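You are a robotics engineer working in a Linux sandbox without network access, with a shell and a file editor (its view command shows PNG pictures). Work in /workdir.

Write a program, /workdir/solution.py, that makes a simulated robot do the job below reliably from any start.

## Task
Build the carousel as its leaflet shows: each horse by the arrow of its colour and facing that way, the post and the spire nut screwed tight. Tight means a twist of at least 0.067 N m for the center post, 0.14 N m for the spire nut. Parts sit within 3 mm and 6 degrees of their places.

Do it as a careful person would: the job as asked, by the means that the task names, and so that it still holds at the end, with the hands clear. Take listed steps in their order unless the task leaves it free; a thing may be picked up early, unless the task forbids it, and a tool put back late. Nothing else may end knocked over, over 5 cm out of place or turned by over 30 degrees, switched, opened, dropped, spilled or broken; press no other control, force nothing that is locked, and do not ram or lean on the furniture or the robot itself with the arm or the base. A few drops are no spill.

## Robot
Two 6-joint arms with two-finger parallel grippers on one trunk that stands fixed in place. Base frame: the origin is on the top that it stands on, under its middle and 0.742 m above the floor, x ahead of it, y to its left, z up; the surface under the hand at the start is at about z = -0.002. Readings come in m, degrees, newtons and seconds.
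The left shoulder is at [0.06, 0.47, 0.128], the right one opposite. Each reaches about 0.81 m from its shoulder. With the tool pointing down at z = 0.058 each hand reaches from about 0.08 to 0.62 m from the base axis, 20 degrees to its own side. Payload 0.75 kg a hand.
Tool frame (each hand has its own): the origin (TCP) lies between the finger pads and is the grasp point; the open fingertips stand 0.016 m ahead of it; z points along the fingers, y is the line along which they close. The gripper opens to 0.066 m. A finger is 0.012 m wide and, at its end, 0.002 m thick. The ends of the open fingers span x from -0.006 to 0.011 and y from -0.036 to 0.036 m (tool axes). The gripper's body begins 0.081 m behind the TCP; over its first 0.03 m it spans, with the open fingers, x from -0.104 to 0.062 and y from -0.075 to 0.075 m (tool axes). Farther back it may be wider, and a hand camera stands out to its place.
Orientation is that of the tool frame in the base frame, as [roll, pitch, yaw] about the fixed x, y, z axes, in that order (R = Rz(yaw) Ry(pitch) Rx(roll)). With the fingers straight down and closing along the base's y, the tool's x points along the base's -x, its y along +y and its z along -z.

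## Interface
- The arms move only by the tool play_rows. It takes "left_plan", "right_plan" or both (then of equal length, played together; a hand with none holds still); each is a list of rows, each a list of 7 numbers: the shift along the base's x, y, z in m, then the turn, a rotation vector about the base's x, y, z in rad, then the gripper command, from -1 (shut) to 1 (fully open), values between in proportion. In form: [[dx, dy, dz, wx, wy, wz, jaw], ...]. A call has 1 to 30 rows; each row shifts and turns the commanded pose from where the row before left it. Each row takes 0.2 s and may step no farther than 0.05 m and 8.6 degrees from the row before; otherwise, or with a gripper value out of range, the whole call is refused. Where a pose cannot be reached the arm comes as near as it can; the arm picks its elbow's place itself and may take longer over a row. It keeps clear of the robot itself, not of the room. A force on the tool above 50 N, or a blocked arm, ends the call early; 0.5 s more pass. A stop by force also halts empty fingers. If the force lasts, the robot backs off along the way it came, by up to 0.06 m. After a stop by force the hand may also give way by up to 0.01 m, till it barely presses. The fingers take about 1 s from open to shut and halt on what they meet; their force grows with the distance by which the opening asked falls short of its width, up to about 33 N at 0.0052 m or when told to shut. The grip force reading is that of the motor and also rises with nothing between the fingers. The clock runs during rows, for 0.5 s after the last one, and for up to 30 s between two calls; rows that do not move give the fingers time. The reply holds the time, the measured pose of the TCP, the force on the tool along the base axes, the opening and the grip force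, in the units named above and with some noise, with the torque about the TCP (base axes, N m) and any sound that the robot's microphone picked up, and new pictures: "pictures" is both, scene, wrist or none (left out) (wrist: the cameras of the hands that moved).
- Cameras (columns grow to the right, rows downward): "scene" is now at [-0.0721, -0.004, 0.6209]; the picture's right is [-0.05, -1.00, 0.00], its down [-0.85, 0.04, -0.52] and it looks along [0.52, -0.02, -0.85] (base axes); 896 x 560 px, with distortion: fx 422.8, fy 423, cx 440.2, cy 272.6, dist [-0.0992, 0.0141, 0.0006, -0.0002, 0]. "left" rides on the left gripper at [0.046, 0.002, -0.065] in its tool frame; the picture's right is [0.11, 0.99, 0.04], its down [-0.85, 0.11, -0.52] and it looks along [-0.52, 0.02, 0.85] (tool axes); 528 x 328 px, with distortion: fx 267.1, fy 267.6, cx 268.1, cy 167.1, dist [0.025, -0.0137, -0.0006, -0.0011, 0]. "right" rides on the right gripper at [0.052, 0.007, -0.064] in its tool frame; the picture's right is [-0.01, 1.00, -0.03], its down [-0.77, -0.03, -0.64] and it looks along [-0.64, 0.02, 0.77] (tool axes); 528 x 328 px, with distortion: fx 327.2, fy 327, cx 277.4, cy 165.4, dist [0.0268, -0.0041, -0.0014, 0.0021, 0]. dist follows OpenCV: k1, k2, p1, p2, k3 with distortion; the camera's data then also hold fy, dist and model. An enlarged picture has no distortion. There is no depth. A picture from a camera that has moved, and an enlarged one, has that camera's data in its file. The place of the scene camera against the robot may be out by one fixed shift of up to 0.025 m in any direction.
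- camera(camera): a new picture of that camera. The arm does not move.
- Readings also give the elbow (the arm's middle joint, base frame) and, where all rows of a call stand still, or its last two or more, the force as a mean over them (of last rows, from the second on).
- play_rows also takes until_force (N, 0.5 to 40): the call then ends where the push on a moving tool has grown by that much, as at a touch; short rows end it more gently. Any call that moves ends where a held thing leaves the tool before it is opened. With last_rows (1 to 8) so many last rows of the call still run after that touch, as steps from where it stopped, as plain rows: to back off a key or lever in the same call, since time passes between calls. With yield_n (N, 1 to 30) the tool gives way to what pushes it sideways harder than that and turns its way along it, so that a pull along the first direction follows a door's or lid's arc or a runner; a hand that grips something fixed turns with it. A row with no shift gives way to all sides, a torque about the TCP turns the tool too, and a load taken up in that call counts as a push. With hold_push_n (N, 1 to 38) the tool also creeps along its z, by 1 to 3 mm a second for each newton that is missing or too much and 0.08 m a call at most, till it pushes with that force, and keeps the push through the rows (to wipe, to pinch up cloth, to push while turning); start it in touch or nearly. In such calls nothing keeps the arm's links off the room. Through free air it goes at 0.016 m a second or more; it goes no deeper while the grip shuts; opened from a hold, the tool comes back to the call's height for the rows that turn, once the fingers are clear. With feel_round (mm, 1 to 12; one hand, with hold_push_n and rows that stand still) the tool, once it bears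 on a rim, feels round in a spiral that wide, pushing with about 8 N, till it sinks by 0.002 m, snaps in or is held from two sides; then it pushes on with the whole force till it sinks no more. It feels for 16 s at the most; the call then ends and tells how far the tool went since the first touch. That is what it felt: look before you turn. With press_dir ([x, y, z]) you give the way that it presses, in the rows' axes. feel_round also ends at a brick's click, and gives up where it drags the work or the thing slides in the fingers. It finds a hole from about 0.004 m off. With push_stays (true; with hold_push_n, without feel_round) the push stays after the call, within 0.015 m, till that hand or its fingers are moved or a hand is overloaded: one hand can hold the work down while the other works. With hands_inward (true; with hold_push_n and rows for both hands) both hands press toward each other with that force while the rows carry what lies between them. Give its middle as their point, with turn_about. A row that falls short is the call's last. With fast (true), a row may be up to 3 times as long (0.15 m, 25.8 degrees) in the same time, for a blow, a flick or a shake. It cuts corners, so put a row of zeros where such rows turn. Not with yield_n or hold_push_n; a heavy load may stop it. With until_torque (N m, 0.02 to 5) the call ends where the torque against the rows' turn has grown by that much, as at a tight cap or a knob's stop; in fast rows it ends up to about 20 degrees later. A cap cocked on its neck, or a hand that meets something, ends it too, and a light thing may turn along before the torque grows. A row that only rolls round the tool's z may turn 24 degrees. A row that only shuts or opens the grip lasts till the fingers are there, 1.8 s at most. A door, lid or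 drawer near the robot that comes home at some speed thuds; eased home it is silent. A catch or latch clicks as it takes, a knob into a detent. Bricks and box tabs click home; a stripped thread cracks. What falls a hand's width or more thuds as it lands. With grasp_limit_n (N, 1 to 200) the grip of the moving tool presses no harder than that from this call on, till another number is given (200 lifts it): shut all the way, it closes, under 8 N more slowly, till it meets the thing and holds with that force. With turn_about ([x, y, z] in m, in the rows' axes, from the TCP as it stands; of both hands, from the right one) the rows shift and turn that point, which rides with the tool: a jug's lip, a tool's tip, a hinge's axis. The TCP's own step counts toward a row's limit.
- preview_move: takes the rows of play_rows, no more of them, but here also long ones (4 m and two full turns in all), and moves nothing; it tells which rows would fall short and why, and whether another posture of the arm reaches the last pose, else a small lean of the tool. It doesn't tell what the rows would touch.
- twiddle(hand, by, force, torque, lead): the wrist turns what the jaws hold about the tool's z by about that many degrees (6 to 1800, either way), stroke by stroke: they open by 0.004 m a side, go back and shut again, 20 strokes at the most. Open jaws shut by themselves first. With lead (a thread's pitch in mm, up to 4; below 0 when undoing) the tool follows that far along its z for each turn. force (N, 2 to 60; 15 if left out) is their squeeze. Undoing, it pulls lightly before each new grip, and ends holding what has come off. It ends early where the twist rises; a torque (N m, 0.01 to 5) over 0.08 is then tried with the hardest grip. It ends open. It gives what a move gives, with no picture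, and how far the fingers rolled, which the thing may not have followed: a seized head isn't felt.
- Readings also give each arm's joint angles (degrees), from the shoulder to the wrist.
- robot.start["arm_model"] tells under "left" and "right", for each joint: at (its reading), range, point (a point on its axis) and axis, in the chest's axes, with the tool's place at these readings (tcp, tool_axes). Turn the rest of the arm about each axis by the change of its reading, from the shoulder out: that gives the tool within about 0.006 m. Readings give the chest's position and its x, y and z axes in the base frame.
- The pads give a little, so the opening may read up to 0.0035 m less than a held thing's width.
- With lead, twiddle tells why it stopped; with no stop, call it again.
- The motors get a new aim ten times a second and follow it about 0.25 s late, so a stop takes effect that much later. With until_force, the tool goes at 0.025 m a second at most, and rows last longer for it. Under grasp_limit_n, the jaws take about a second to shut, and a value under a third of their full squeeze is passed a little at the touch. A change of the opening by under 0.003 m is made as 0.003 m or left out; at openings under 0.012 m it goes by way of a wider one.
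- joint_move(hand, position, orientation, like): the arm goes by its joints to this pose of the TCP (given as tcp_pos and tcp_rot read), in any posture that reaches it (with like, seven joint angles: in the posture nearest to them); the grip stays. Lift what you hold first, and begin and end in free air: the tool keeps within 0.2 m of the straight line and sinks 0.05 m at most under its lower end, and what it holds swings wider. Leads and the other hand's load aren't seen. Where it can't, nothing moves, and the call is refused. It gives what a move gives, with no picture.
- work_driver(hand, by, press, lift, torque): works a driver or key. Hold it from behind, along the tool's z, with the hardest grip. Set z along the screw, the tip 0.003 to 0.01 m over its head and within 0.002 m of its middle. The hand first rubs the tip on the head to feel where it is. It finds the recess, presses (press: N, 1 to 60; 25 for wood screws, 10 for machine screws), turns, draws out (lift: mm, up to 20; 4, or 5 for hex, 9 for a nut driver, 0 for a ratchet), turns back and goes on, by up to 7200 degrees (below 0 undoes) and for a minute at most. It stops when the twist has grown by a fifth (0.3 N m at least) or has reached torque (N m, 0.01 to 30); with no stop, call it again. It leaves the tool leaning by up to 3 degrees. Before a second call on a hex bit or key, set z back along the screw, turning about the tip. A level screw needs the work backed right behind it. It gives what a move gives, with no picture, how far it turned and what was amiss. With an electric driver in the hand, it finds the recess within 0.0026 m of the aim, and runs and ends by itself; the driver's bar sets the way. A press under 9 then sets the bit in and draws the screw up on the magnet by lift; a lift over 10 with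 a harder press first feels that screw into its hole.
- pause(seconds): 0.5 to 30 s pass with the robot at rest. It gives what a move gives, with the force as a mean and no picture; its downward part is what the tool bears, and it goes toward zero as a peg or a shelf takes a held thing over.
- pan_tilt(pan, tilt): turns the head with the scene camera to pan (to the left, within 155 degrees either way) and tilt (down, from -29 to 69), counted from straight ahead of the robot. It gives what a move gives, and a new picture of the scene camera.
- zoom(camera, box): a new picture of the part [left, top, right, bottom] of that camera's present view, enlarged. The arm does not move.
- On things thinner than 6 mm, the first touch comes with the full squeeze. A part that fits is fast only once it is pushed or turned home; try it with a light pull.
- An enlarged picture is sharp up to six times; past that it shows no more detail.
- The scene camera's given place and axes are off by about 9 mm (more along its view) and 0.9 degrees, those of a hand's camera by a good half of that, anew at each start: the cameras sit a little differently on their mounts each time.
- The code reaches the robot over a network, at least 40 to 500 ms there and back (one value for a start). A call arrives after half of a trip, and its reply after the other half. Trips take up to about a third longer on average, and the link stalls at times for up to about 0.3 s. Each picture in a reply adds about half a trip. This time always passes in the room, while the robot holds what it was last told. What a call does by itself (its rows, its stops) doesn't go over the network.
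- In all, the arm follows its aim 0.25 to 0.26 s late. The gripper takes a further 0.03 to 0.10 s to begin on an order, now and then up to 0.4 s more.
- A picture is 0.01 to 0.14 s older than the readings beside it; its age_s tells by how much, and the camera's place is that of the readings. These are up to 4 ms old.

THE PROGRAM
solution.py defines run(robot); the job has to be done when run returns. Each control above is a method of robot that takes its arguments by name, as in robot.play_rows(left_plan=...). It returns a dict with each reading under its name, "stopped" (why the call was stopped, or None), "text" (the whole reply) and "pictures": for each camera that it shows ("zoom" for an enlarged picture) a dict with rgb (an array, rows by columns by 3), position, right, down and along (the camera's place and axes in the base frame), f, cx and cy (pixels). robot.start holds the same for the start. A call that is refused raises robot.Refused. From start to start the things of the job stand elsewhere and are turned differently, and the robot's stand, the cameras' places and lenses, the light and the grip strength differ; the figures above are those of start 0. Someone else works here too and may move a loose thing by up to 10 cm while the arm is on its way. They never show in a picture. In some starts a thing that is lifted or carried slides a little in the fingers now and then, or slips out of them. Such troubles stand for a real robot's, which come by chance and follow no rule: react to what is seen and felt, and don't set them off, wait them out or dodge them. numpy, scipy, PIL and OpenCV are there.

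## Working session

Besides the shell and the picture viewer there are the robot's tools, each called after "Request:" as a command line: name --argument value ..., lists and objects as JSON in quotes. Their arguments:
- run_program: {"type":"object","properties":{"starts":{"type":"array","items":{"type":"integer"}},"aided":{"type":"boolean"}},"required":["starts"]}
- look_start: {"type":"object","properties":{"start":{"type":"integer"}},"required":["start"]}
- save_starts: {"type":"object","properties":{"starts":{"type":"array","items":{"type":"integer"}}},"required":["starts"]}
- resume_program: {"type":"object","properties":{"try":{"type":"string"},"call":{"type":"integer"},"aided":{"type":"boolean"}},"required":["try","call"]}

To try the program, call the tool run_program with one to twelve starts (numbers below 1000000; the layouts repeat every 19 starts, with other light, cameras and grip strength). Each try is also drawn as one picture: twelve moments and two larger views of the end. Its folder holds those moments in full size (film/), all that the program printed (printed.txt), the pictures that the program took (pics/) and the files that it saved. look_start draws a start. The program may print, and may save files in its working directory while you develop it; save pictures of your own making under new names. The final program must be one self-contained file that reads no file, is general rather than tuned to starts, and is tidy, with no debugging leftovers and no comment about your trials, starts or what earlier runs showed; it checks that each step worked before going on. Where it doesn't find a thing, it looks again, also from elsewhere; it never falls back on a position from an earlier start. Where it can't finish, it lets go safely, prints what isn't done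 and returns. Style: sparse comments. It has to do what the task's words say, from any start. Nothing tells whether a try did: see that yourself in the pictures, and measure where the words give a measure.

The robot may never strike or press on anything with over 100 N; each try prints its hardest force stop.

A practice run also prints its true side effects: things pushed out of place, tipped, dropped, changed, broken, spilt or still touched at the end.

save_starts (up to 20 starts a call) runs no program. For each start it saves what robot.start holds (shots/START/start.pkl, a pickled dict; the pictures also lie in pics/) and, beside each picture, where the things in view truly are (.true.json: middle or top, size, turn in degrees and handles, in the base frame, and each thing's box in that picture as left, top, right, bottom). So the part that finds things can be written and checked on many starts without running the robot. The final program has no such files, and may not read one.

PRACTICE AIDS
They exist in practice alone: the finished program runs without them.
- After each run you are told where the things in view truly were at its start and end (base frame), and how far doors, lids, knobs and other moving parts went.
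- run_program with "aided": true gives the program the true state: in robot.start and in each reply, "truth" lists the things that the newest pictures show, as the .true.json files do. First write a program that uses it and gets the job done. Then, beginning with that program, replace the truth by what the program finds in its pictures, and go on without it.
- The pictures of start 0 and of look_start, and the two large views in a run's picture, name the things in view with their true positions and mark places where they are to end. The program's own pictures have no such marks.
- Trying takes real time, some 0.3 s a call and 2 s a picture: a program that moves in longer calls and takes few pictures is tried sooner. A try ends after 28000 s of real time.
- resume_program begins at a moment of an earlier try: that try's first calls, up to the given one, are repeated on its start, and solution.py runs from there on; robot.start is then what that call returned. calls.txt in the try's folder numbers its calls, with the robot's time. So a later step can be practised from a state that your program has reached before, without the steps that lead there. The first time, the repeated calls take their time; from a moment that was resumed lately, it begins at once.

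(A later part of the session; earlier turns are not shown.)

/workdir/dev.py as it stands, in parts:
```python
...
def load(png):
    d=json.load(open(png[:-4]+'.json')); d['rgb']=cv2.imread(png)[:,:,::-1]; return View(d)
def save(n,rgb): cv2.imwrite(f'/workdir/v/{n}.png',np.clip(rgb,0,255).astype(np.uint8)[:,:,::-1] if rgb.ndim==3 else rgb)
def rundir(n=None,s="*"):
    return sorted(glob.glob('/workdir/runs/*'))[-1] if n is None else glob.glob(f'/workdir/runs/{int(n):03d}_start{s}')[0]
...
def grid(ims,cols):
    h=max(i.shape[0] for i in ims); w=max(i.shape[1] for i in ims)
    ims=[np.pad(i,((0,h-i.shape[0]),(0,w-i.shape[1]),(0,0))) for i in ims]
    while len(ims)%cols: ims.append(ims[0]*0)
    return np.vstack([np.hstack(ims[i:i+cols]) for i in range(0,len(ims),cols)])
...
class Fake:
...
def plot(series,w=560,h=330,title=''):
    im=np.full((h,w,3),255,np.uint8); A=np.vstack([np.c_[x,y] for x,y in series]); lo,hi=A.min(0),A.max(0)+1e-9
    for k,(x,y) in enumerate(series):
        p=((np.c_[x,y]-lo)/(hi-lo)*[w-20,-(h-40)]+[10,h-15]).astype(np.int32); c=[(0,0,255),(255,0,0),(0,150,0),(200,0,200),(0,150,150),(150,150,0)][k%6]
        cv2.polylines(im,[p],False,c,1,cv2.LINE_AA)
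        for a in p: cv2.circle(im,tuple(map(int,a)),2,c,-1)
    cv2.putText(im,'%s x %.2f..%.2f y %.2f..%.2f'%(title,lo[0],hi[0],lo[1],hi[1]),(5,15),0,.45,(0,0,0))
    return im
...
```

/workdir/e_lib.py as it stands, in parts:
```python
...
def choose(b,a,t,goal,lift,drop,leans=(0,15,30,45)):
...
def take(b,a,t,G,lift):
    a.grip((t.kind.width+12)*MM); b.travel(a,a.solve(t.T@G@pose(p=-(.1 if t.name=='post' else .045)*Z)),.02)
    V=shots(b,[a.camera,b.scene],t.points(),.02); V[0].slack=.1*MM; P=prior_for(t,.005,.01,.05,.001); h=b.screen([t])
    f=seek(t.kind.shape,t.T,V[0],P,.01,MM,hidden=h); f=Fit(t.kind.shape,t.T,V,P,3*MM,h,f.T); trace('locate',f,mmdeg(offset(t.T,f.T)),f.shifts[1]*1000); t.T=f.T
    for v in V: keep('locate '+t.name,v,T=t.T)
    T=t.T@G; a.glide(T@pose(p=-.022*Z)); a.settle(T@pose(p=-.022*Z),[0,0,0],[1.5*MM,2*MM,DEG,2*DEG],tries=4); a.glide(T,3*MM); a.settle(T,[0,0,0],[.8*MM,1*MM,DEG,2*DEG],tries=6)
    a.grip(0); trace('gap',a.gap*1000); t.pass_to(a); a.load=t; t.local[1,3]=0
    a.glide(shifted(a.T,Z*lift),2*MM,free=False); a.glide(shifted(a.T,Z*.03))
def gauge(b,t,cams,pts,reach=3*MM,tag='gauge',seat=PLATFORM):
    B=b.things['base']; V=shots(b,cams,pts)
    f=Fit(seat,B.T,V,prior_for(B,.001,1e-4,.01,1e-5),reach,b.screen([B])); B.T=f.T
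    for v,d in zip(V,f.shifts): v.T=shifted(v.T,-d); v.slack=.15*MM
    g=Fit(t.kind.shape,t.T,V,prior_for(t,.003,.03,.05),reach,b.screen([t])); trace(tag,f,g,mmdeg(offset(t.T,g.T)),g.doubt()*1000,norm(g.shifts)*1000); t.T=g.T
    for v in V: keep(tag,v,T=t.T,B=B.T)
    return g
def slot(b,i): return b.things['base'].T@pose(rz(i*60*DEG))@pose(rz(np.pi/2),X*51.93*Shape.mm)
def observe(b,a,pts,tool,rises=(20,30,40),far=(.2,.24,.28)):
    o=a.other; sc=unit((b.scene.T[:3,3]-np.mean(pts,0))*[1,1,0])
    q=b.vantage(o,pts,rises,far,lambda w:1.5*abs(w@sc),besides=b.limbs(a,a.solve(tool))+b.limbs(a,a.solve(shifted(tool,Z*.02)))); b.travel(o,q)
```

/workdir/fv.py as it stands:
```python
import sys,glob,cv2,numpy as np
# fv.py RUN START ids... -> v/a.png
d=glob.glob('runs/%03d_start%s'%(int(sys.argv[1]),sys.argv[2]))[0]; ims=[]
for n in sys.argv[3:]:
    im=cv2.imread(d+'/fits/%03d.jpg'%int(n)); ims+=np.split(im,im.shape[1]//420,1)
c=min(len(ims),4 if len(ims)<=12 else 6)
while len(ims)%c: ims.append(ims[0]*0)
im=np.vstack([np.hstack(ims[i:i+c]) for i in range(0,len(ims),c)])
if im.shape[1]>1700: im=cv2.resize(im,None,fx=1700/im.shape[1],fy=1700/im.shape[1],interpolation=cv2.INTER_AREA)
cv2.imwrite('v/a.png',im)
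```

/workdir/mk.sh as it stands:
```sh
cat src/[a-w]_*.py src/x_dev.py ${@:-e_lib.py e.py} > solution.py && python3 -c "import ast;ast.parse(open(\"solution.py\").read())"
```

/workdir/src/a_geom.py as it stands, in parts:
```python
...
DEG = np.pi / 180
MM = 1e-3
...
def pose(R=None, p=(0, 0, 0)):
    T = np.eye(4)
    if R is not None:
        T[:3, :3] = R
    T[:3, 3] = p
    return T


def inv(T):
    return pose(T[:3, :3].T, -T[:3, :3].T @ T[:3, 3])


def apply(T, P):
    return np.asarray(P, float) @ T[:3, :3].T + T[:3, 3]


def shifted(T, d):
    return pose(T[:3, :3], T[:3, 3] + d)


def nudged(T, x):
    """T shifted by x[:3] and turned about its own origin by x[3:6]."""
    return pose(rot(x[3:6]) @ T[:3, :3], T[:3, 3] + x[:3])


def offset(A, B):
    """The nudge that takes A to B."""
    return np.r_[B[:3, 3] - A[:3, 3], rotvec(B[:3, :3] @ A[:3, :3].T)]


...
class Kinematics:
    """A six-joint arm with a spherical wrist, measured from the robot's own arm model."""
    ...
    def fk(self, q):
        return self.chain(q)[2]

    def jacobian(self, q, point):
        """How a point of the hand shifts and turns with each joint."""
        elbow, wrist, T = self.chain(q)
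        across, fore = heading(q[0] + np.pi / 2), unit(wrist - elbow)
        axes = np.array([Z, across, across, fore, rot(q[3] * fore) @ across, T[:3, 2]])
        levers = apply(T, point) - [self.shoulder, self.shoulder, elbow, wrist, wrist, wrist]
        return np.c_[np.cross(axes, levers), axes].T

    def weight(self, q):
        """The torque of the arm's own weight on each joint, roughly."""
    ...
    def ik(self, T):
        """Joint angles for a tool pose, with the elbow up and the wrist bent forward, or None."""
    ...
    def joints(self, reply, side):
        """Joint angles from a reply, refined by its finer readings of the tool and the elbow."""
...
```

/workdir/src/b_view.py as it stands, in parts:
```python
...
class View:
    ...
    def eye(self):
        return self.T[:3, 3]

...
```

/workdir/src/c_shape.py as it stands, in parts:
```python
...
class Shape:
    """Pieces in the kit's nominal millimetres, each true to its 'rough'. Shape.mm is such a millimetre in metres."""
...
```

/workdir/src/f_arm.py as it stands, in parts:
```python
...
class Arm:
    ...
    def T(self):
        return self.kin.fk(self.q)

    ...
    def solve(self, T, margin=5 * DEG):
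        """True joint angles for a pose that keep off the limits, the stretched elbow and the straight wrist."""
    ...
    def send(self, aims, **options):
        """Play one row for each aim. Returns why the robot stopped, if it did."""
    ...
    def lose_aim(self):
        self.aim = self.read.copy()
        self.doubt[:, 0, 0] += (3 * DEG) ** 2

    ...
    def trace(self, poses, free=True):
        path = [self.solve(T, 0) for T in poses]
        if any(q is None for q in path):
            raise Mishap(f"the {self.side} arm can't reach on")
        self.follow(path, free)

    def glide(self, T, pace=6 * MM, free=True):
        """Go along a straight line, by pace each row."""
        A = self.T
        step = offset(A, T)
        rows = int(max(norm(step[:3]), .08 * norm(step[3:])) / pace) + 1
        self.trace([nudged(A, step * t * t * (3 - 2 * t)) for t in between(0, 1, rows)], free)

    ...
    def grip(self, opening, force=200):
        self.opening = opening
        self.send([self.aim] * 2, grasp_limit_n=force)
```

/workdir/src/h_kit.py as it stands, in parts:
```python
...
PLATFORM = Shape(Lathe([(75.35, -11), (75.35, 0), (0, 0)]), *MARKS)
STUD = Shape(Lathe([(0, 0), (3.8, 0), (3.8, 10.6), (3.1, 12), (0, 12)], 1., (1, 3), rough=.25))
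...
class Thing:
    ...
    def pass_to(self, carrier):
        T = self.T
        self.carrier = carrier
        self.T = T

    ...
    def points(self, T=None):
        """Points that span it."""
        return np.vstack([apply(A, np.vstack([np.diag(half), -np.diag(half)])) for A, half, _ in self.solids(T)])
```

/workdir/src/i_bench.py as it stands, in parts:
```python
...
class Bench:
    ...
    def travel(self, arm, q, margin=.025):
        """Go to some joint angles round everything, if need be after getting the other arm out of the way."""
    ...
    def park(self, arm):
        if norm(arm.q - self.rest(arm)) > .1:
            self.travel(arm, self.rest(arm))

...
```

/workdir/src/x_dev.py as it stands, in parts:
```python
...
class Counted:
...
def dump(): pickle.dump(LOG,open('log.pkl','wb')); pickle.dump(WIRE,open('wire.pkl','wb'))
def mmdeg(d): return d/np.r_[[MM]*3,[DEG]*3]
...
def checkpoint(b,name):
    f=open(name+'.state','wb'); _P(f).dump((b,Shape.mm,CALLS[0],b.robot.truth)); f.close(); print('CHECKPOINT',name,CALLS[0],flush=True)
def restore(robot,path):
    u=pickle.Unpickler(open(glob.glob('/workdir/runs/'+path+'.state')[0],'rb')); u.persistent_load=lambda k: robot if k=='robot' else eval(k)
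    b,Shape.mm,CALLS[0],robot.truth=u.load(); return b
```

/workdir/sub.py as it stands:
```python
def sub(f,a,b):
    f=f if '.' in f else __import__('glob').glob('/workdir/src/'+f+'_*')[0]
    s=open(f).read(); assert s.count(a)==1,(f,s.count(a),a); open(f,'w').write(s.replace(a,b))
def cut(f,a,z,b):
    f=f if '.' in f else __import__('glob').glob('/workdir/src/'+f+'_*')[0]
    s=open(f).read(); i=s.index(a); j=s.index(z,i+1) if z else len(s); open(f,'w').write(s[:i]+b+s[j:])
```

Request:
resume_program --try "014_start0" --call 66 --aided true

```text
start 0: the program ran to its end; ended at 229 s after 38 calls; force stops 0; side effects: mb green is still touched; picture: runs/015_start0/film.png
truly, at the start (base frame, m): carousel base middle [0.336, 0.009, 0.034], turned -102.0 degrees; white carousel horse middle [0.153, 0.357, 0.056], turned 9.0 degrees; blue carousel horse middle [0.183, 0.171, 0.056], turned 9.0 degrees; yellow carousel horse middle [0.161, 0.311, 0.056], turned 9.0 degrees; black carousel horse middle [0.19, 0.124, 0.056], turned 9.0 degrees; pink carousel horse middle [0.168, 0.264, 0.056], turned 9.0 degrees; green carousel horse middle [0.175, 0.217, 0.056], turned 9.0 degrees; mirror drum middle [0.35, 0.308, 0.051], turned -136.0 degrees; ceiling disc middle [0.325, -0.194, 0.015], turned -78.0 degrees; striped canopy middle [0.317, -0.417, 0.021], turned 33.0 degrees; canopy collar middle [0.494, -0.195, 0.004], turned 9.0 degrees; center post middle [0.289, 0.183, 0.093], turned 150.0 degrees; spire nut middle [0.469, -0.127, 0.009], turned 145.0 degrees; post holder middle [0.289, 0.183, 0.014], turned -92.0 degrees; horse holder middle [0.17, 0.24, 0.008], turned -81.0 degrees; carousel leaflet middle [0.632, -0.068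, 0.127], turned -80.0 degrees
truly, at the end (base frame, m): carousel base middle [0.336, 0.009, 0.034], turned -102.0 degrees; white carousel horse middle [0.153, 0.357, 0.056], turned 9.0 degrees; blue carousel horse middle [0.183, 0.17, 0.056], turned 9.0 degrees; yellow carousel horse middle [0.161, 0.31, 0.056], turned 9.0 degrees; black carousel horse middle [0.19, 0.124, 0.056], turned 9.0 degrees; pink carousel horse middle [0.168, 0.264, 0.056], turned 9.0 degrees; green carousel horse middle [0.303, 0.031, 0.108], turned -131.0 degrees; mirror drum middle [0.35, 0.308, 0.051], turned -136.0 degrees; ceiling disc middle [0.325, -0.194, 0.015], turned -78.0 degrees; striped canopy middle [0.317, -0.417, 0.021], turned 33.0 degrees; canopy collar middle [0.494, -0.195, 0.004], turned 9.0 degrees; center post middle [0.289, 0.183, 0.093], turned 150.0 degrees; post holder middle [0.289, 0.183, 0.014], turned -92.0 degrees; horse holder middle [0.17, 0.24, 0.008], turned -81.0 degrees; carousel leaflet middle [0.632, -0.068, 0.127], turned -80.0 degrees
.26 7.32 5.1 ] None
c75 down [-1.34 17.45  0.03  0.44 -0.28  0.16] [2.42 7.51 6.4 ] None
c76 down [-1.34 17.45  0.03  0.44 -0.28  0.16] [ 0.71 -0.04  4.2 ] None
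c77 down [-1.07 18.04  0.03  0.55 -0.33  0.16] [1.62 4.65 7.4 ] None
c78 drag [1. 0. 0.] [-0.89 18.62  0.03  0.67 -0.35  0.16] [-4.19 -9.88  0.3 ] None
c79 drag [1. 0. 0.] [ 0.21 18.34 -0.07  0.64 -0.42  0.17] [ -4.46 -10.79  -0.5 ] None
c80 drag [1. 0. 0.] [ 2.09 17.7   0.3   0.64 -0.34  0.18] [ -6.58 -13.21  -1.3 ] None
c81 drag [1. 0. 0.] [ 2.75 17.38  0.12  0.63 -0.32  0.28] [ -7.21 -16.72  -2.1 ] None
c82 drag [1. 0. 0.] [ 5.54 17.9   0.35  0.65 -0.42  0.22] [ -8.92 -19.31  -2.5 ] None
c83 drag [1. 0. 0.] [ 7.47 18.69  0.18  0.58 -0.35  0.16] [ -8.   -19.29  -4.  ] None
c84 drag [-1. -0. -0.] [ 7.54 18.76  0.18  0.59 -0.36  0.16] [-2.46 -5.66  2.  ] None
c85 drag [-1. -0. -0.] [ 7.54 18.77  0.21  0.59 -0.35  0.16] [3.09 9.17 8.5 ] None
c86 drag [-1. -0. -0.] [ 7.62 19.15  0.12  0.71 -0.47  0.09] [ 6.83 16.25 14.5 ] None
c87 drag [-1. -0. -0.] [ 7.52 19.19  0.07  0.71 -0.53  0.01] [ 7.64 18.04 15.4 ] None
c88 drag [-1. -0. -0.] [ 6.71 18.33  0.17  0.71 -0.76 -0.09] [ 9.59 18.7  13.4 ] None
c89 drag [-1. -0. -0.] [ 3.83 18.37  0.17  0.76 -0.69 -0.11] [ 8.91 15.42 13.2 ] None
c90 drag [0. 1. 0.] [ 3.32 18.31  0.16  0.66 -0.77 -0.1 ] [ -0.84 -10.79   0.8 ] None
c91 drag [0. 1. 0.] [ 1.4  18.95  0.15  0.48 -0.7   0.07] [ -6.95 -20.77  -3.2 ] None
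c92 drag [0. 1. 0.] [ 0.71 20.47  0.2   0.45 -0.68  0.08] [ -6.36 -21.59  -3.4 ] None
c93 drag [0. 1. 0.] [ 0.18 23.05  0.18  0.46 -0.56  0.17] [ -6.56 -21.36  -4.3 ] None
c94 drag [0. 1. 0.] [-0.13 25.74  0.14  0.42 -0.59  0.19] [ -6.69 -21.07  -3.8 ] None
c95 drag [0. 1. 0.] [-0.02 26.4   0.07  0.41 -0.5   0.13] [ -5.38 -19.38  -3.2 ] None
c96 drag [-0. -1. -0.] [ 0.19 27.09  0.25  0.54 -0.56  0.13] [2.71 5.08 7.8 ] None
c97 drag [-0. -1. -0.] [ 0.07 27.11  0.29  0.69 -0.63  0.14] [ 6.69 18.66 15.3 ] None
c98 drag [-0. -1. -0.] [ 0.05 26.33  0.19  0.8  -0.67  0.14] [ 7.27 18.91 13.9 ] None
c99 drag [-0. -1. -0.] [-0.11 25.49 -0.02  0.84 -0.73  0.1 ] [ 6.   20.19 14.9 ] None
c100 drag [-0. -1. -0.] [-0.72 23.34 -0.09  0.96 -0.63  0.05] [ 5.86 21.54 13.7 ] None
c101 drag [-0. -1. -0.] [-1.19 21.62  0.06  0.95 -0.62  0.09] [ 5.3  20.37 13.3 ] None
c104 gauge [#3 0.94 0.92 0.90 n407 st0] [#4 0.53 0.60 0.55 n386 st3] [-0.52 -3.41  0.25 -2.43  0.23  0.8 ] [0.13 0.14 0.18] [0.07 0.08 0.07]
c104 end [ 2.05 23.76  0.32  2.4  -2.58  0.89] [ 5.3  20.37 13.3 ] None
```

```bash
cd /workdir && head -8 runs/015_start0/printed.txt; python3 fv.py 15 0 2 4; python3 -c "
import pickle
W=pickle.load(open('runs/015_start0/wire.pkl','rb'))
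print(W[8][2]['text'])
"
```

```text
c69 gauge [#1 0.95 0.92 0.90 n299 st0] [#2 0.55 0.59 0.50 n343 st0] [ 0.01 -0.58  0.16 -0.25  0.12  1.15] [0.13 0.14 0.17] [0.07 0.09 0.05]
c70 over [-0.54 15.23  3.39  0.08 -0.24  0.1 ] [ -6.96 -20.91  -8.  ] None
c71 down [-1.1  15.37  3.21  0.07 -0.22  0.13] [-0.48 -5.78  0.8 ] None
c72 down [-1.48 16.73  3.3   0.3  -0.25  0.16] [ 0.75 -0.54  3.1 ] None
c73 down [-1.27 17.52  3.19  0.45 -0.28  0.16] [1.05 3.48 4.2 ] None
c74 down [-1.42 17.37  1.53  0.42 -0.27  0.17] [3.26 7.32 5.1 ] None
c75 down [-1.34 17.45  0.03  0.44 -0.28  0.16] [2.42 7.51 6.4 ] None
c76 down [-1.34 17.45  0.03  0.44 -0.28  0.16] [ 0.71 -0.04  4.2 ] None
time_s: 183.4
left_tcp_pos: [0.2993, 0.0343, 0.1564]
left_tcp_rot: [178.9, 1.2, 50.3]
left_force: [4.0, -6.8, 6.4]
left_mean force: [3.32, -6.81, 5.89]
left_torque: [0.29, 0.12, 0.03]
left_finger_gap: 0.0028
left_finger_force: 33.1
left_joint angles: [60.9, 27.7, 0.0, 64.2, 0.7, 86.6, -68.8]
left_elbow: [0.1528, 0.3021, 0.366]
right_tcp_pos: [0.297, -0.0683, 0.1129]
right_tcp_rot: [147.6, 10.0, -115.7]
right_force: [-10.2, -9.8, -0.1]
right_mean force: [-9.34, -10.07, -0.88]
right_torque: [0.03, -0.24, -0.12]
right_finger_gap: 0.0659
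right_finger_force: 0.0
right_joint angles: [45.7, 24.0, 0.0, 85.2, 34.9, 75.9, -31.8]
right_elbow: [0.1829, -0.3439, 0.3781]
left joints allow a turn about the tool's z of: [100.0, -240.0]
chest position: [0.0001, -0.0001, 0.1281]
chest axes: [[1.0, 0.0, 0.0], [0.0, 1.0, 0.0], [0.0, 0.0, 1.0]]
head pan, tilt: [-2.6, 58.6]
```

View /workdir/v/a.png

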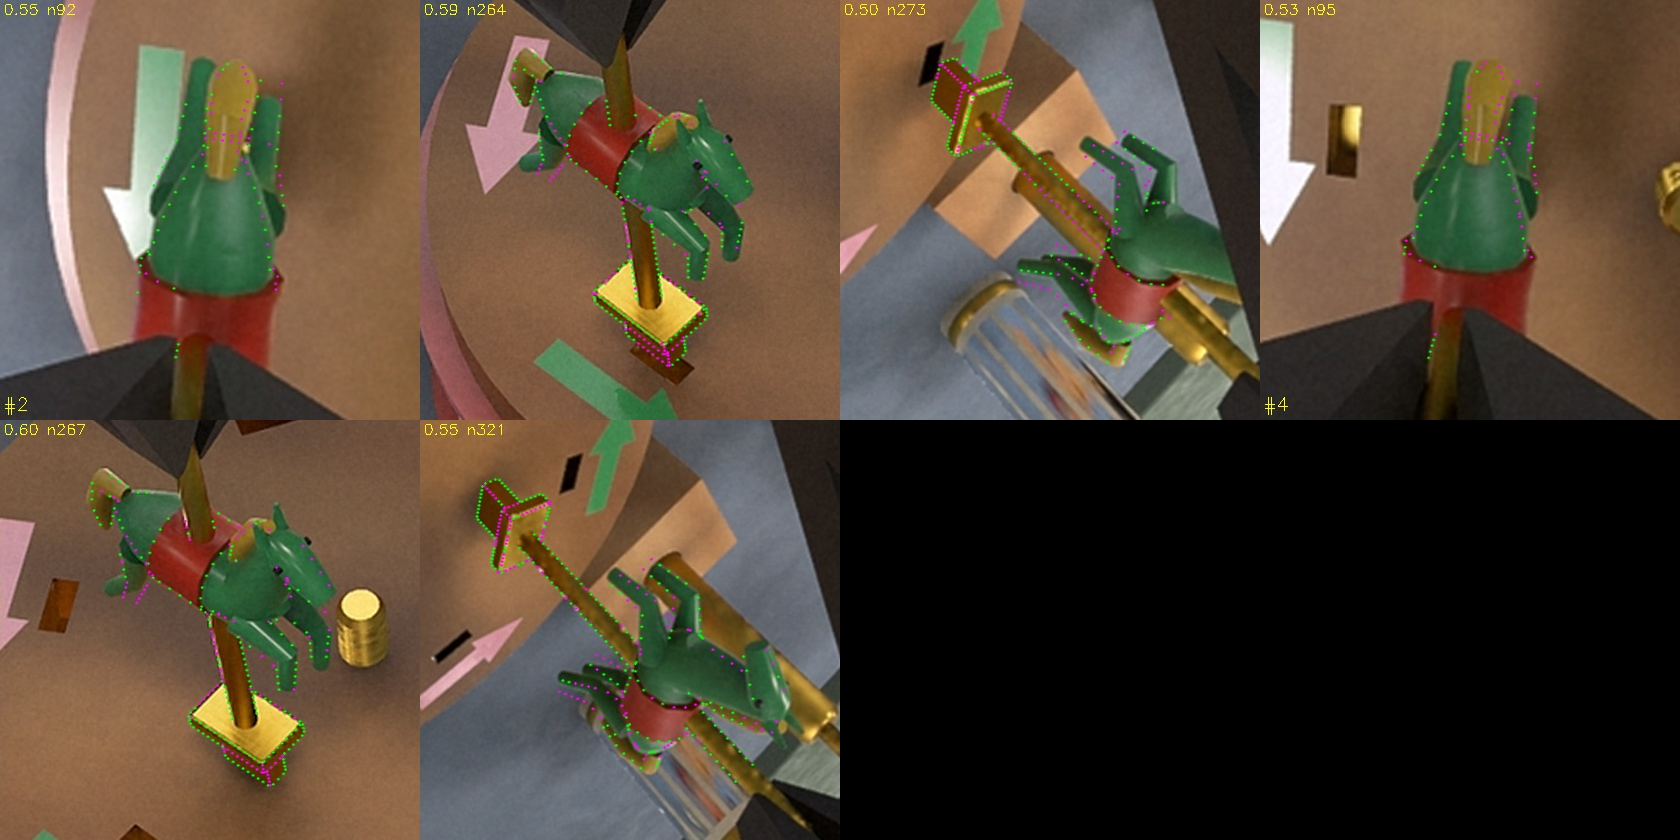

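```bash
cd /workdir && cat > e.py <<'E'
def run(robot):
    try: go(restore(Counted(robot),'014_start0/hover'))
    finally: dump()
def go(b):
    a=b.arms[0]; t=b.things['green horse']; tip=pose(p=-10*Shape.mm*Z)
    cams=[a.camera,b.scene,a.other.camera]; S=slot(b,2)
    pts=np.vstack([t.points(),apply(S,[[.03,0,0],[-.03,0,0],[0,.03,0],[0,-.03,0]])])
    def at(): return mmdeg(offset(np.eye(4),inv(S)@t.T@tip))
    for i in range(30):
        if i%10==0: gauge(b,t,cams,pts); S=slot(b,2)
        a.glide(S@pose(p=[0,0,.003])@inv(t.local@tip),2*MM); u=at()
        a.glide(S@pose(p=[0,0,-.0025])@inv(t.local@tip),1.5*MM,free=False); trace(u[:3],at())
    gauge(b,t,cams,pts); trace(a.slack/DEG)
E
sh mk.sh
```

```text
(no output)
```

Request:
resume_program --try "014_start0" --call 66 --aided true

```text
start 0: the program ran to its end; ended at 279 s after 72 calls; force stops 0; side effects: mb green is still touched; picture: runs/016_start0/film.png
truly, at the start (base frame, m): carousel base middle [0.336, 0.009, 0.034], turned -102.0 degrees; white carousel horse middle [0.153, 0.357, 0.056], turned 9.0 degrees; blue carousel horse middle [0.183, 0.171, 0.056], turned 9.0 degrees; yellow carousel horse middle [0.161, 0.311, 0.056], turned 9.0 degrees; black carousel horse middle [0.19, 0.124, 0.056], turned 9.0 degrees; pink carousel horse middle [0.168, 0.264, 0.056], turned 9.0 degrees; green carousel horse middle [0.175, 0.217, 0.056], turned 9.0 degrees; mirror drum middle [0.35, 0.308, 0.051], turned -136.0 degrees; ceiling disc middle [0.325, -0.194, 0.015], turned -78.0 degrees; striped canopy middle [0.317, -0.417, 0.021], turned 33.0 degrees; canopy collar middle [0.494, -0.195, 0.004], turned 9.0 degrees; center post middle [0.289, 0.183, 0.093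], turned 150.0 degrees; spire nut middle [0.469, -0.127, 0.009], turned 145.0 degrees; post holder middle [0.289, 0.183, 0.014], turned -92.0 degrees; horse holder middle [0.17, 0.24, 0.008], turned -81.0 degrees; carousel leaflet middle [0.632, -0.068, 0.127], turned -80.0 degrees
truly, at the end (base frame, m): carousel base middle [0.336, 0.009, 0.034], turned -102.0 degrees; white carousel horse middle [0.153, 0.357, 0.056], turned 9.0 degrees; blue carousel horse middle [0.183, 0.17, 0.056], turned 9.0 degrees; yellow carousel horse middle [0.161, 0.31, 0.056], turned 9.0 degrees; black carousel horse middle [0.19, 0.124, 0.056], turned 9.0 degrees; pink carousel horse middle [0.168, 0.264, 0.056], turned 9.0 degrees; green carousel horse middle [0.287, 0.046, 0.107], turned -132.0 degrees; mirror drum middle [0.35, 0.308, 0.051], turned -136.0 degrees; ceiling disc middle [0.325, -0.194, 0.015], turned -78.0 degrees; striped canopy middle [0.317, -0.417, 0.021], turned 33.0 degrees; canopy collar middle [0.494, -0.195, 0.004], turned 9.0 degrees; center post middle [0.289, 0.183, 0.093], turned 150.0 degrees; post holder middle [0.289, 0.183, 0.014], turned -92.0 degrees; horse holder middle [0.17, 0.24, 0.008], turned -81.0 degrees; carousel leaflet middle [0.632, -0.068, 0.127], turned -80.0 degrees
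c69 gauge [#1 0.95 0.92 0.90 n299 st0] [#2 0.53 0.59 0.52 n345 st0] [ 0.02 -0.56  0.16 -0.24  0.1   1.12] [0.13 0.14 0.17] [0.07 0.08 0.05]
c71 [-0.52  0.77  3.12] [-0.41 -0.92 -4.02 -0.18 -0.01 -0.05]
c73 [-1.43 -1.09  3.  ] [-0.06 -0.86 -2.69  0.01 -0.08 -0.07]
c75 [-0.02 -0.91  3.71] [-0.08  0.39 -0.6   0.18  0.06  0.19]
c77 [-0.19  0.15  3.43] [ 0.05  0.23 -0.68 -0.07 -0.08  0.26]
c79 [-0.06  0.7   4.39] [ 0.19  0.53 -3.44 -0.    0.1  -0.11]
c81 [0.74 1.15 1.17] [ 1.52  1.03  0.06  0.17 -0.41 -0.18]
c83 [0.99 0.04 2.95] [ 0.39 -0.32 -3.27  0.02 -0.04 -0.24]
c85 [-0.69  0.65  5.71] [ 0.39 -0.53 -3.59  0.05  0.11 -0.  ]
c87 [-0.45 -1.14  3.09] [-0.39  0.23 -1.24 -0.09 -0.05  0.12]
c89 [-0.07 -0.15  2.96] [-0.06  0.37 -1.33  0.31 -0.07 -0.18]
c92 gauge [#3 0.94 0.92 0.90 n295 st0] [#4 0.55 0.63 0.53 n355 st0] [-0.19  0.24 -0.22  0.3   0.17 -0.01] [0.13 0.14 0.17] [0.11 0.13 0.04]
c94 [-0.3   0.59  1.88] [-0.37 -0.42 -3.76  0.    0.08  0.07]
c96 [0.16 0.21 4.48] [ 0.13 -0.08 -1.59  0.04 -0.02  0.08]
c98 [0.02 1.35 5.48] [ 0.62 -1.16 -5.67  0.02  0.19 -0.14]
c100 [ 0.53 -0.6   1.47] [ 0.13 -0.78 -1.67 -0.11  0.01 -0.13]
c102 [-0.23 -0.08  3.89] [ 0.23 -0.46 -4.76  0.01 -0.01 -0.14]
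c104 [-0.28 -1.12  0.45] [-0.04 -0.69 -5.79 -0.05 -0.05  0.09]
c106 [0.23 0.08 3.58] [ 0.45 -0.74 -3.72  0.06  0.19 -0.17]
c108 [-0.56 -0.08  1.41] [ 0.38 -0.4  -1.19 -0.03  0.01 -0.14]
c110 [0.29 0.5  5.11] [ 0.01 -1.07 -4.33 -0.12 -0.17  0.23]
c112 [-0.29 -0.21 -0.15] [-0.1  -0.4  -1.55 -0.18  0.09  0.07]
c115 gauge [#5 0.95 0.90 0.90 n293 st0] [#6 0.54 0.63 0.52 n355 st0] [ 0.28 -0.2   0.18 -0.21 -0.22  0.19] [0.13 0.14 0.18] [0.07 0.09 0.05]
c117 [-0.21  0.25  2.23] [ 0.37 -0.27  0.09 -0.01 -0.09 -0.11]
c119 [ 0.   -1.07  2.79] [-0.4  -0.31 -0.56 -0.03  0.04 -0.1 ]
c121 [0.58 0.23 3.8 ] [-0.24  0.66 -0.62  0.04 -0.22  0.23]
c123 [-0.49  0.24  4.16] [ 0.23 -0.02 -3.06  0.05  0.   -0.13]
c125 [0.38 0.27 4.75] [-0.19 -0.37 -4.23 -0.01  0.09 -0.24]
c127 [-0.44 -0.71  1.65] [ 0.14  0.   -5.74  0.09  0.03  0.06]
c129 [0.55 0.57 2.03] [ 0.55  0.24 -2.6   0.25 -0.09 -0.29]
c131 [0.07 0.6  2.55] [ 0.2   0.15 -0.91  0.17 -0.11 -0.  ]
c133 [ 0.27 -0.63  4.01] [ 0.4   0.81 -0.44  0.04 -0.17  0.03]
c135 [ 0.03 -0.02  2.55] [-0.46  0.59 -0.43  0.02  0.04  0.01]
c138 gauge [#7 0.95 0.92 0.91 n295 st0] [#8 0.54 0.60 0.51 n357 st0] [-0.08  0.21  0.17  0.16  0.02  0.05] [0.13 0.14 0.17] [0.07 0.07 0.04]
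c138 [0.16 1.02 0.43 0.16 0.17 0.15]
```

```bash
cd /workdir
cat > e.py <<'E'
def run(robot):
    try: go(restore(Counted(robot),'014_start0/hover'))
    finally: dump()
def extra(a): return [l for l in a.reply['text'].split('\n') if not l.startswith(('left','right','chest','head','time'))]
def go(b):
    a=b.arms[0]; t=b.things['green horse']; tip=pose(p=-10*Shape.mm*Z); B=b.things['base']
    cams=[a.camera,b.scene,a.other.camera]; S=slot(b,2)
    pts=np.vstack([t.points(),apply(S,[[.03,0,0],[-.03,0,0],[0,.03,0],[0,-.03,0]])])
    def at(): return mmdeg(offset(np.eye(4),inv(S)@t.T@tip))
    def to(z,pace=1.5,free=False): a.glide(S@pose(p=[0,0,z*MM])@inv(t.local@tip),pace*MM,free); trace('to',z,at(),a.reply[a.side+'_force'],extra(a))
    gauge(b,t,cams,pts); S=slot(b,2)
    to(3,2,True); to(-5); to(-11); to(-13)
    gauge(b,t,cams,pts); trace(at())
    a.send([a.aim]*8,hold_push_n=6); a.lose_aim(); trace('push',at(),extra(a))
    gauge(b,t,cams,pts); trace(at())
    to(-5); gauge(b,t,cams,pts); trace(at()); to(-12)
    a.grip(14*MM); t.pass_to(B); a.load=None; a.glide(shifted(a.T,Z*.05)); gauge(b,t,cams,pts); trace('released',at())
    b.park(a.other)
    t=b.things['post']; S=B.T; tip=np.eye(4)
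    G,S=choose(b,a,t,S,.03,.02,(0,)); take(b,a,t,G,.03)
    observe(b,a,apply(S,[[0,0,.005],[0,0,.015],[0,0,.05]]),shifted(S,Z*.012)@G,(15,25,35))
    b.travel(a,a.solve(shifted(S,Z*.024)@inv(t.local),0),.015)
    to(18,3,True)
    pts=np.vstack([apply(t.T,[[0,0,.06]]),apply(S,[[.06,0,0],[-.06,0,0],[0,.06,0],[0,-.06,0]])]); seat=Shape(*PLATFORM.pieces,*STUD.pieces)
    gauge(b,t,cams,pts,5*MM,seat=seat); trace(at())
    checkpoint(b,'post')
E
sh mk.sh
```

```text
(no output)
```

Request:
resume_program --try "014_start0" --call 66 --aided true

```text
start 0: the program ran to its end; ended at 234 s after 41 calls; force stops 0; side effects: mb post is still touched; picture: runs/017_start0/film.png
truly, at the start (base frame, m): carousel base middle [0.336, 0.009, 0.034], turned -102.0 degrees; white carousel horse middle [0.153, 0.357, 0.056], turned 9.0 degrees; blue carousel horse middle [0.183, 0.171, 0.056], turned 9.0 degrees; yellow carousel horse middle [0.161, 0.311, 0.056], turned 9.0 degrees; black carousel horse middle [0.19, 0.124, 0.056], turned 9.0 degrees; pink carousel horse middle [0.168, 0.264, 0.056], turned 9.0 degrees; green carousel horse middle [0.175, 0.217, 0.056], turned 9.0 degrees; mirror drum middle [0.35, 0.308, 0.051], turned -136.0 degrees; ceiling disc middle [0.325, -0.194, 0.015], turned -78.0 degrees; striped canopy middle [0.317, -0.417, 0.021], turned 33.0 degrees; canopy collar middle [0.494, -0.195, 0.004], turned 9.0 degrees; center post middle [0.289, 0.183, 0.093], turned 150.0 degrees; spire nut middle [0.469, -0.127, 0.009], turned 145.0 degrees; post holder middle [0.289, 0.183, 0.014], turned -92.0 degrees; horse holder middle [0.17, 0.24, 0.008], turned -81.0 degrees; carousel leaflet middle [0.632, -0.068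, 0.127], turned -80.0 degrees
truly, at the end (base frame, m): carousel base middle [0.336, 0.009, 0.034], turned -102.0 degrees; white carousel horse middle [0.153, 0.357, 0.056], turned 9.0 degrees; blue carousel horse middle [0.183, 0.17, 0.056], turned 9.0 degrees; yellow carousel horse middle [0.161, 0.31, 0.056], turned 9.0 degrees; black carousel horse middle [0.19, 0.124, 0.056], turned 9.0 degrees; pink carousel horse middle [0.168, 0.264, 0.056], turned 9.0 degrees; green carousel horse middle [0.287, 0.046, 0.097], turned -132.0 degrees; mirror drum middle [0.35, 0.308, 0.051], turned -136.0 degrees; ceiling disc middle [0.325, -0.194, 0.015], turned -78.0 degrees; striped canopy middle [0.317, -0.417, 0.021], turned 33.0 degrees; center post middle [0.329, 0.01, 0.161], turned 138.0 degrees; spire nut middle [0.469, -0.127, 0.009], turned 145.0 degrees; post holder middle [0.289, 0.183, 0.014], turned -92.0 degrees; carousel leaflet middle [0.632, -0.068, 0.127], turned -80.0 degrees; horse holder middle [0.17, 0.24, 0.008], turned -81.0 degrees
c69 gauge [#1 0.95 0.92 0.90 n299 st0] [#2 0.53 0.59 0.51 n344 st0] [ 0.02 -0.57  0.16 -0.24  0.11  1.14] [0.13 0.14 0.17] [0.07 0.08 0.05]
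c70 to 3 [-0.52  0.76  3.12  0.01 -0.1  -0.09] [11.2, -21.2, 4.6] []
c71 to -5 [-0.06  1.43 -0.17  0.58 -0.18  0.01] [8.0, -14.4, 18.1] []
c72 to -11 [ 1.24  1.87 -0.18  1.3  -0.51  0.22] [3.4, -5.6, 15.9] []
c73 to -13 [  0.61   0.32 -10.29   0.46  -0.29   0.15] [0.4, -1.4, 5.6] []
c76 gauge [#3 0.95 0.91 0.91 n314 st0] [#4 0.52 0.67 0.56 n360 st0] [ 0.36  0.75  0.4   0.52 -0.31  0.53] [0.14 0.15 0.18] [0.08 0.1  0.05]
c76 [-0.3   0.08 -9.89  0.34  0.31  0.67]
c77 push [ -0.63   1.02 -10.15   0.52   0.3    0.54] []
c80 gauge [#5 0.94 0.91 0.89 n312 st0] [#6 0.54 0.65 0.58 n365 st0] [-0.83  0.34 -0.07  0.26  0.71 -0.65] [0.14 0.15 0.18] [0.08 0.1  0.04]
c80 [ -0.28   0.05 -10.22  -0.19   0.02  -0.11]
c81 to -5 [ -0.83  -0.91 -10.1   -0.2    0.03  -0.1 ] [-3.4, 5.9, -3.5] []
c84 gauge [#7 0.94 0.92 0.90 n308 st0] [#8 0.55 0.63 0.60 n363 st0] [ 0.32 -0.91 -0.09 -0.61 -0.31  0.19] [0.14 0.15 0.18] [0.08 0.1  0.03]
c84 [ -0.32   0.05 -10.19   0.44  -0.22   0.09]
c85 to -12 [ -0.18   0.97 -10.46   0.62  -0.24   0.04] [-3.5, 5.7, 13.8] []
c90 gauge [#9 0.88 0.90 0.87 n311 st0] [#10 0.40 0.29 0.21 n176 st2] [-0.16 -3.01 -0.6  -1.39 -0.44  2.05] [0.24 0.2  0.33] [0.07 0.07 0.03]
c90 released [ -0.03   0.26 -26.21   0.15  -0.06   2.06]
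c91 choose post 11.90 0 0
c95 locate [#11 0.72 0.80 n247 st1] [-1.19 -0.14  0.82 -0.07 -0.01  0.  ] [ 1.64  0.2  -0.85]
c99 gap 15.50
c104 to 18 [-1.04 -0.43 13.88  0.04 -0.44  0.23] [17.4, -30.5, 8.2] []
c107 gauge [#12 0.87 0.90 0.78 n683 st0] [#13 0.91 0.87 0.73 n238 st0] [-0.34 -0.1   0.11 -0.14 -0.    0.  ] [0.12 0.13 0.18] [0.05 0.03 0.03]
c107 [-0.86 -0.13 13.99  0.15 -0.35  0.23]
CHECKPOINT post 107
```

```bash
cd /workdir && cat > wire.py <<'E'
import sys,pickle,glob,numpy as np
np.set_printoptions(precision=1,suppress=True,linewidth=200)
W=pickle.load(open(glob.glob('runs/%03d_start%s'%(int(sys.argv[1]),sys.argv[2]))[0]+'/wire.pkl','rb')); s=sys.argv[3]
for i,(n,k,r) in list(enumerate(W))[int(sys.argv[4]):int(sys.argv[5])]:
    if s+'_tcp_pos' in r:
        p=k.get(s+'_plan'); d=np.sum(p,0)[:3]*1000 if p else ''
        print(i,n[:5],len(p or []),d,{a:b for a,b in k.items() if 'plan' not in a},r['time_s'],np.array(r[s+'_tcp_pos'])*1000,r[s+'_force'],r[s+'_torque'],r[s+'_finger_gap'],r['stopped'])
E
python3 wire.py 17 0 left 3 22; python3 fv.py 17 0 10 13
```

```text
3 play_ 3 [ 1.3  0.9 -1.6] {} 175.0 [286.6  44.1 159.5] [11.2, -21.2, 4.6] [0.32, 0.05, -0.05] 0.0028 None
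4 play_ 8 [ -1.6  -1.5 -24.1] {} 177.1 [286.1  44.  156.2] [8.0, -14.4, 18.1] [0.47, 0.24, 0.02] 0.0028 None
5 play_ 10 [-0.9 -0.3 -6. ] {} 179.7 [285.1  44.1 156.3] [3.4, -5.6, 15.9] [0.23, -0.06, -0.07] 0.0029 None
6 play_ 11 [ 3.   1.6 -2. ] {} 182.5 [285.2  44.2 146.1] [0.4, -1.4, 5.6] [0.14, 0.36, 0.01] 0.0028 None
10 play_ 8 [0. 0. 0.] {'hold_push_n': 6} 185.5 [285.9  44.1 145.9] [4.2, -9.4, 15.5] [0.35, 0.22, -0.03] 0.0028 None
14 play_ 6 [-0.8 -0.8 15.5] {} 188.1 [285.5  45.1 146. ] [-3.4, 5.9, -3.5] [-0.36, -0.04, 0.02] 0.0028 None
18 play_ 4 [  0.5  -0.7 -23.1] {} 190.2 [285.9  44.6 145.7] [-3.5, 5.7, 13.8] [-0.03, 0.01, 0.02] 0.0028 None
19 play_ 2 [0. 0. 0.] {'grasp_limit_n': 200} 191.4 [286.6  45.1 130.4] [-4.2, 6.9, -0.7] [-0.35, -0.04, 0.03] 0.0139 None
20 play_ 11 [ 1.7  1.1 36.3] {} 194.1 [287.9  46.9 164.8] [-7.2, 15.4, -5.9] [-0.24, -0.06, -0.01] 0.0139 None
```

View /workdir/v/a.png

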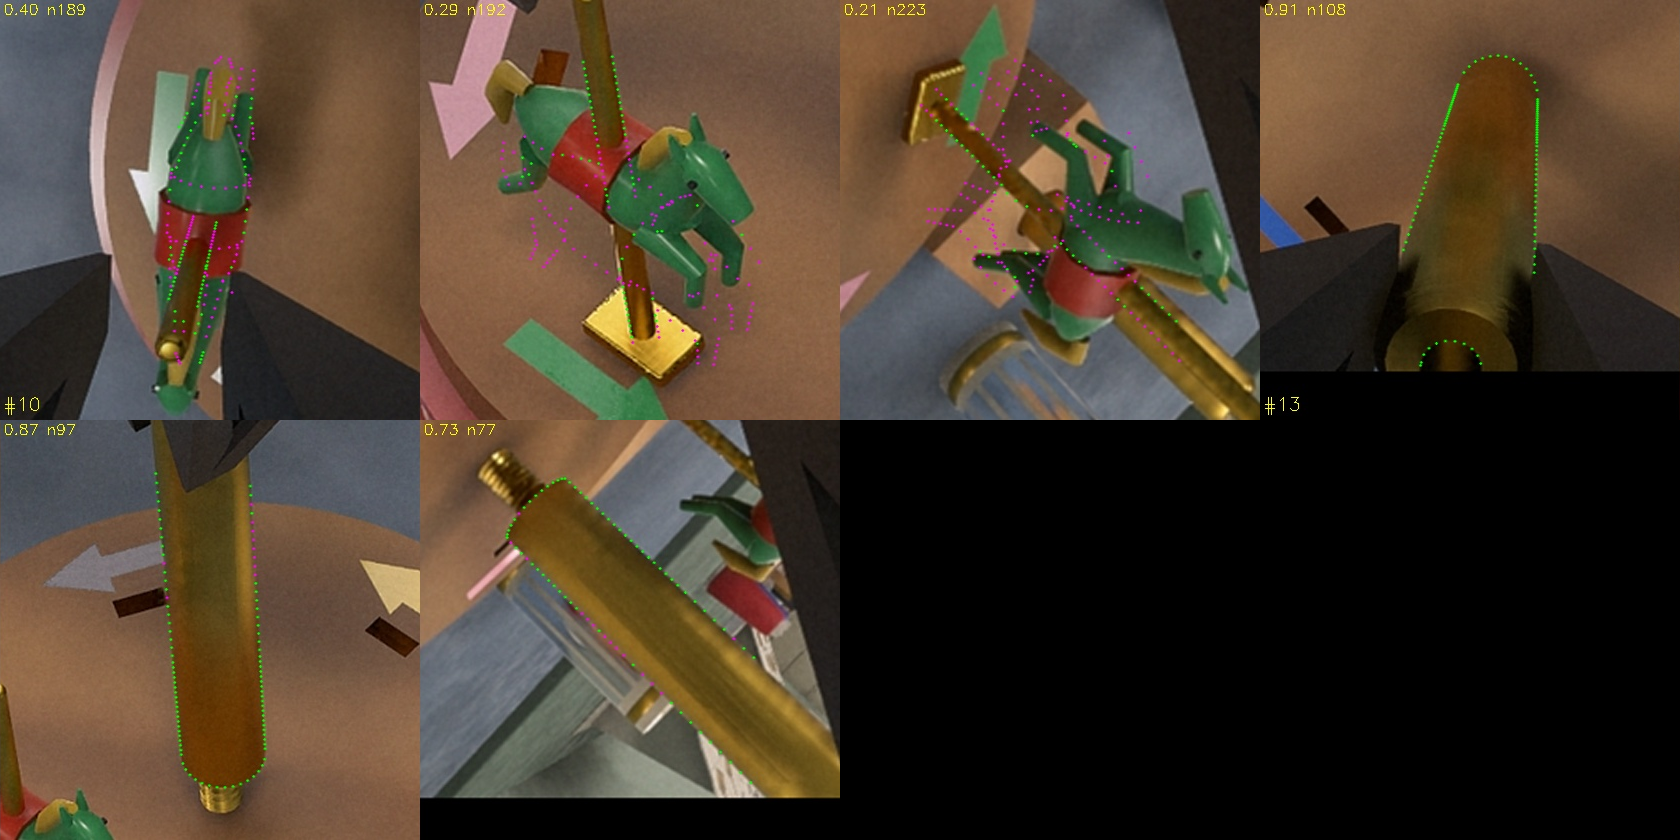

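```bash
cd /workdir && cat > t.py <<'E'
from dev import *
F=Fake(0); k=Kinematics(F.start,'left'); s='left'
def series(runs):
    C=k.fk(k.joints(F.start,s)); out=[]
    for n in runs:
        for name,kw,r in pickle.load(open(rundir(n)+'/wire.pkl','rb')):
            if s+'_plan' in kw:
                for row in kw[s+'_plan']: C=nudged(C,np.array(row[:6]))
                q=k.joints(r,s); J=k.jacobian(q,[0,0,0]); f=np.array(r.get(s+'_mean force',r[s+'_force'])); m=np.array(r[s+'_torque'])
                out.append((k.ik(C)-q,-J[:3].T@f,-J[3:].T@m,k.weight(q),J,f,m))
    return [np.array(x) for x in zip(*out)]
ims=[]
for runs in ((14,15),(14,16),(14,17)):
    d,tf,tm,w,J,f,m=series(runs); n=34
    ims+=[plot([(d[n:,j]/DEG,tf[n:,j])],400,260,'j%d'%j) for j in (0,1,2)]+[plot([(d[n:,4]/DEG,tm[n:,4])],400,260,'j4')]
save('a',grid(ims,4))
d,tf,tm,w,J,f,m=series((14,15))
# F = -pinv(Jp^T) tau
for cols in ([0,1,2],[0,1,2,3,4]):
    P=np.array([np.linalg.pinv(j[:3,cols].T) for j in J])[n:]; D=d[n:][:,cols]
    A=np.concatenate([-P*D[:,None,:],np.tile(np.eye(3),(len(D),1,1))],2).reshape(-1,len(cols)+3)
    x=np.linalg.lstsq(A,f[n:].ravel(),rcond=None)[0]; print(x,np.std(A@x-f[n:].ravel()))
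E
python3 t.py
```

```text
[ 118.63 -549.49  626.44  -40.19   70.48  -14.01] 4.707736847569794
[  76.24 -164.06 1060.1   719.05  599.8    -0.29   19.    -29.06] 4.015470976541176
```

View /workdir/v/a.png

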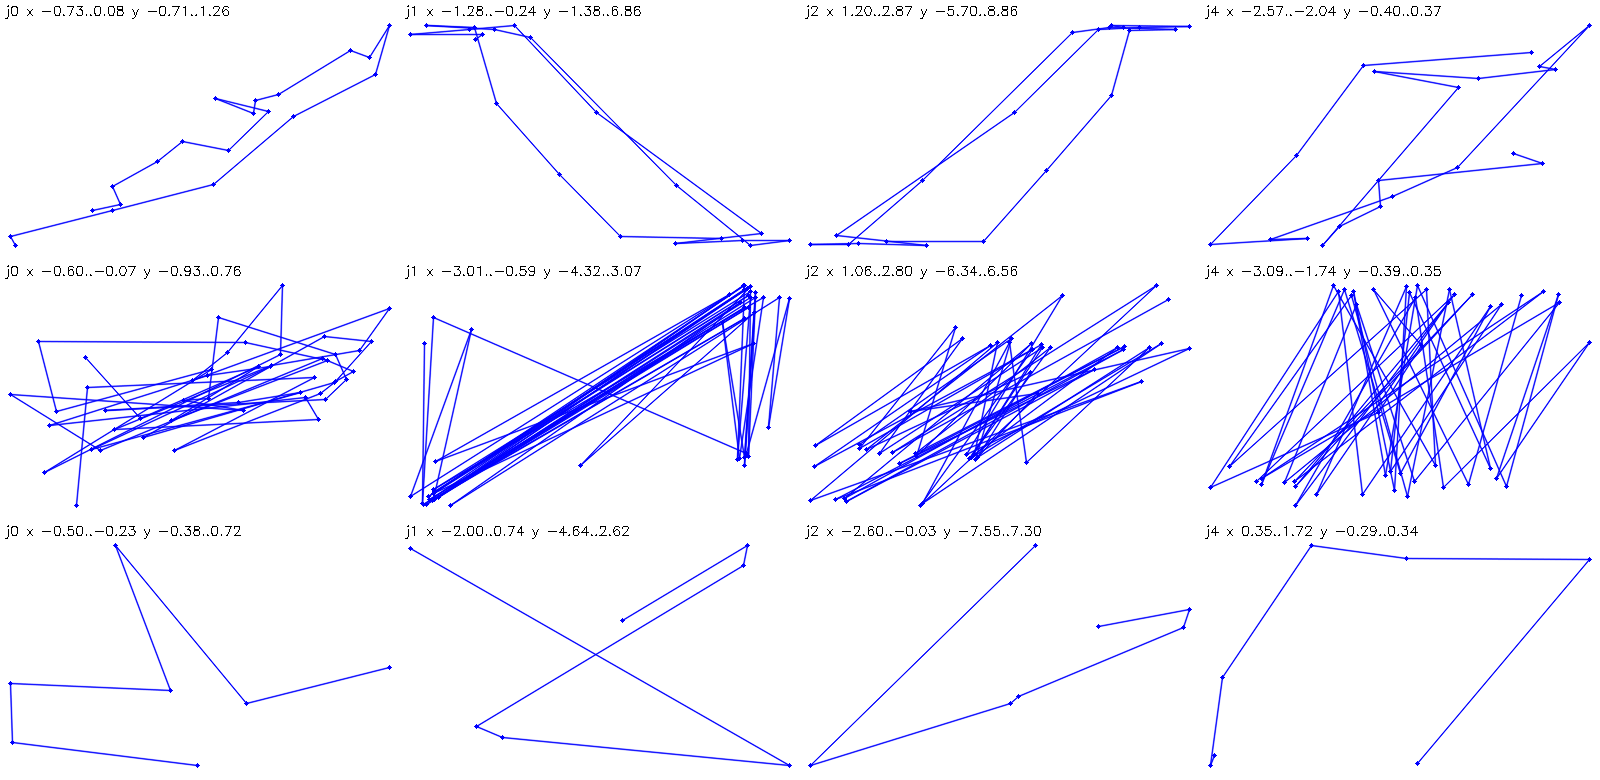

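```bash
cd /workdir && cat > t.py <<'E'
from dev import *
F=Fake(0); k=Kinematics(F.start,'left'); s='left'
def series(runs):
    C=k.fk(k.joints(F.start,s)); out=[]
    for n in runs:
        for name,kw,r in pickle.load(open(rundir(n)+'/wire.pkl','rb')):
            if s+'_plan' in kw:
                for row in kw[s+'_plan']: C=nudged(C,np.array(row[:6]))
                q=k.joints(r,s); J=k.jacobian(q,[0,0,-k.hand]); f=np.array(r.get(s+'_mean force',r[s+'_force'])); m=np.array(r[s+'_torque'])
                out.append((k.ik(C)-q,-J.T@np.r_[f,m],k.weight(q),q))
    return [np.array(x) for x in zip(*out)]
ims=[]
for runs in ((14,15),(14,16),(14,17)):
    d,tf,w,q=series(runs); n=34
    ims+=[plot([(d[n:,j]/DEG,tf[n:,j])],400,260,'j%d'%j) for j in (0,1,2,3)]
d,tf,w,q=series((14,)); sg=np.sign(np.diff(q,axis=0))
ims+=[plot([(w[1:,j][m],y[1:,j][m]) for m in(sg[:,j]>0,sg[:,j]<0)],400,260,'w%d'%j) for j in (1,2) for y in (tf,d/DEG)]
save('a',grid(ims,4))
E
python3 t.py
```

```text
(no output)
```

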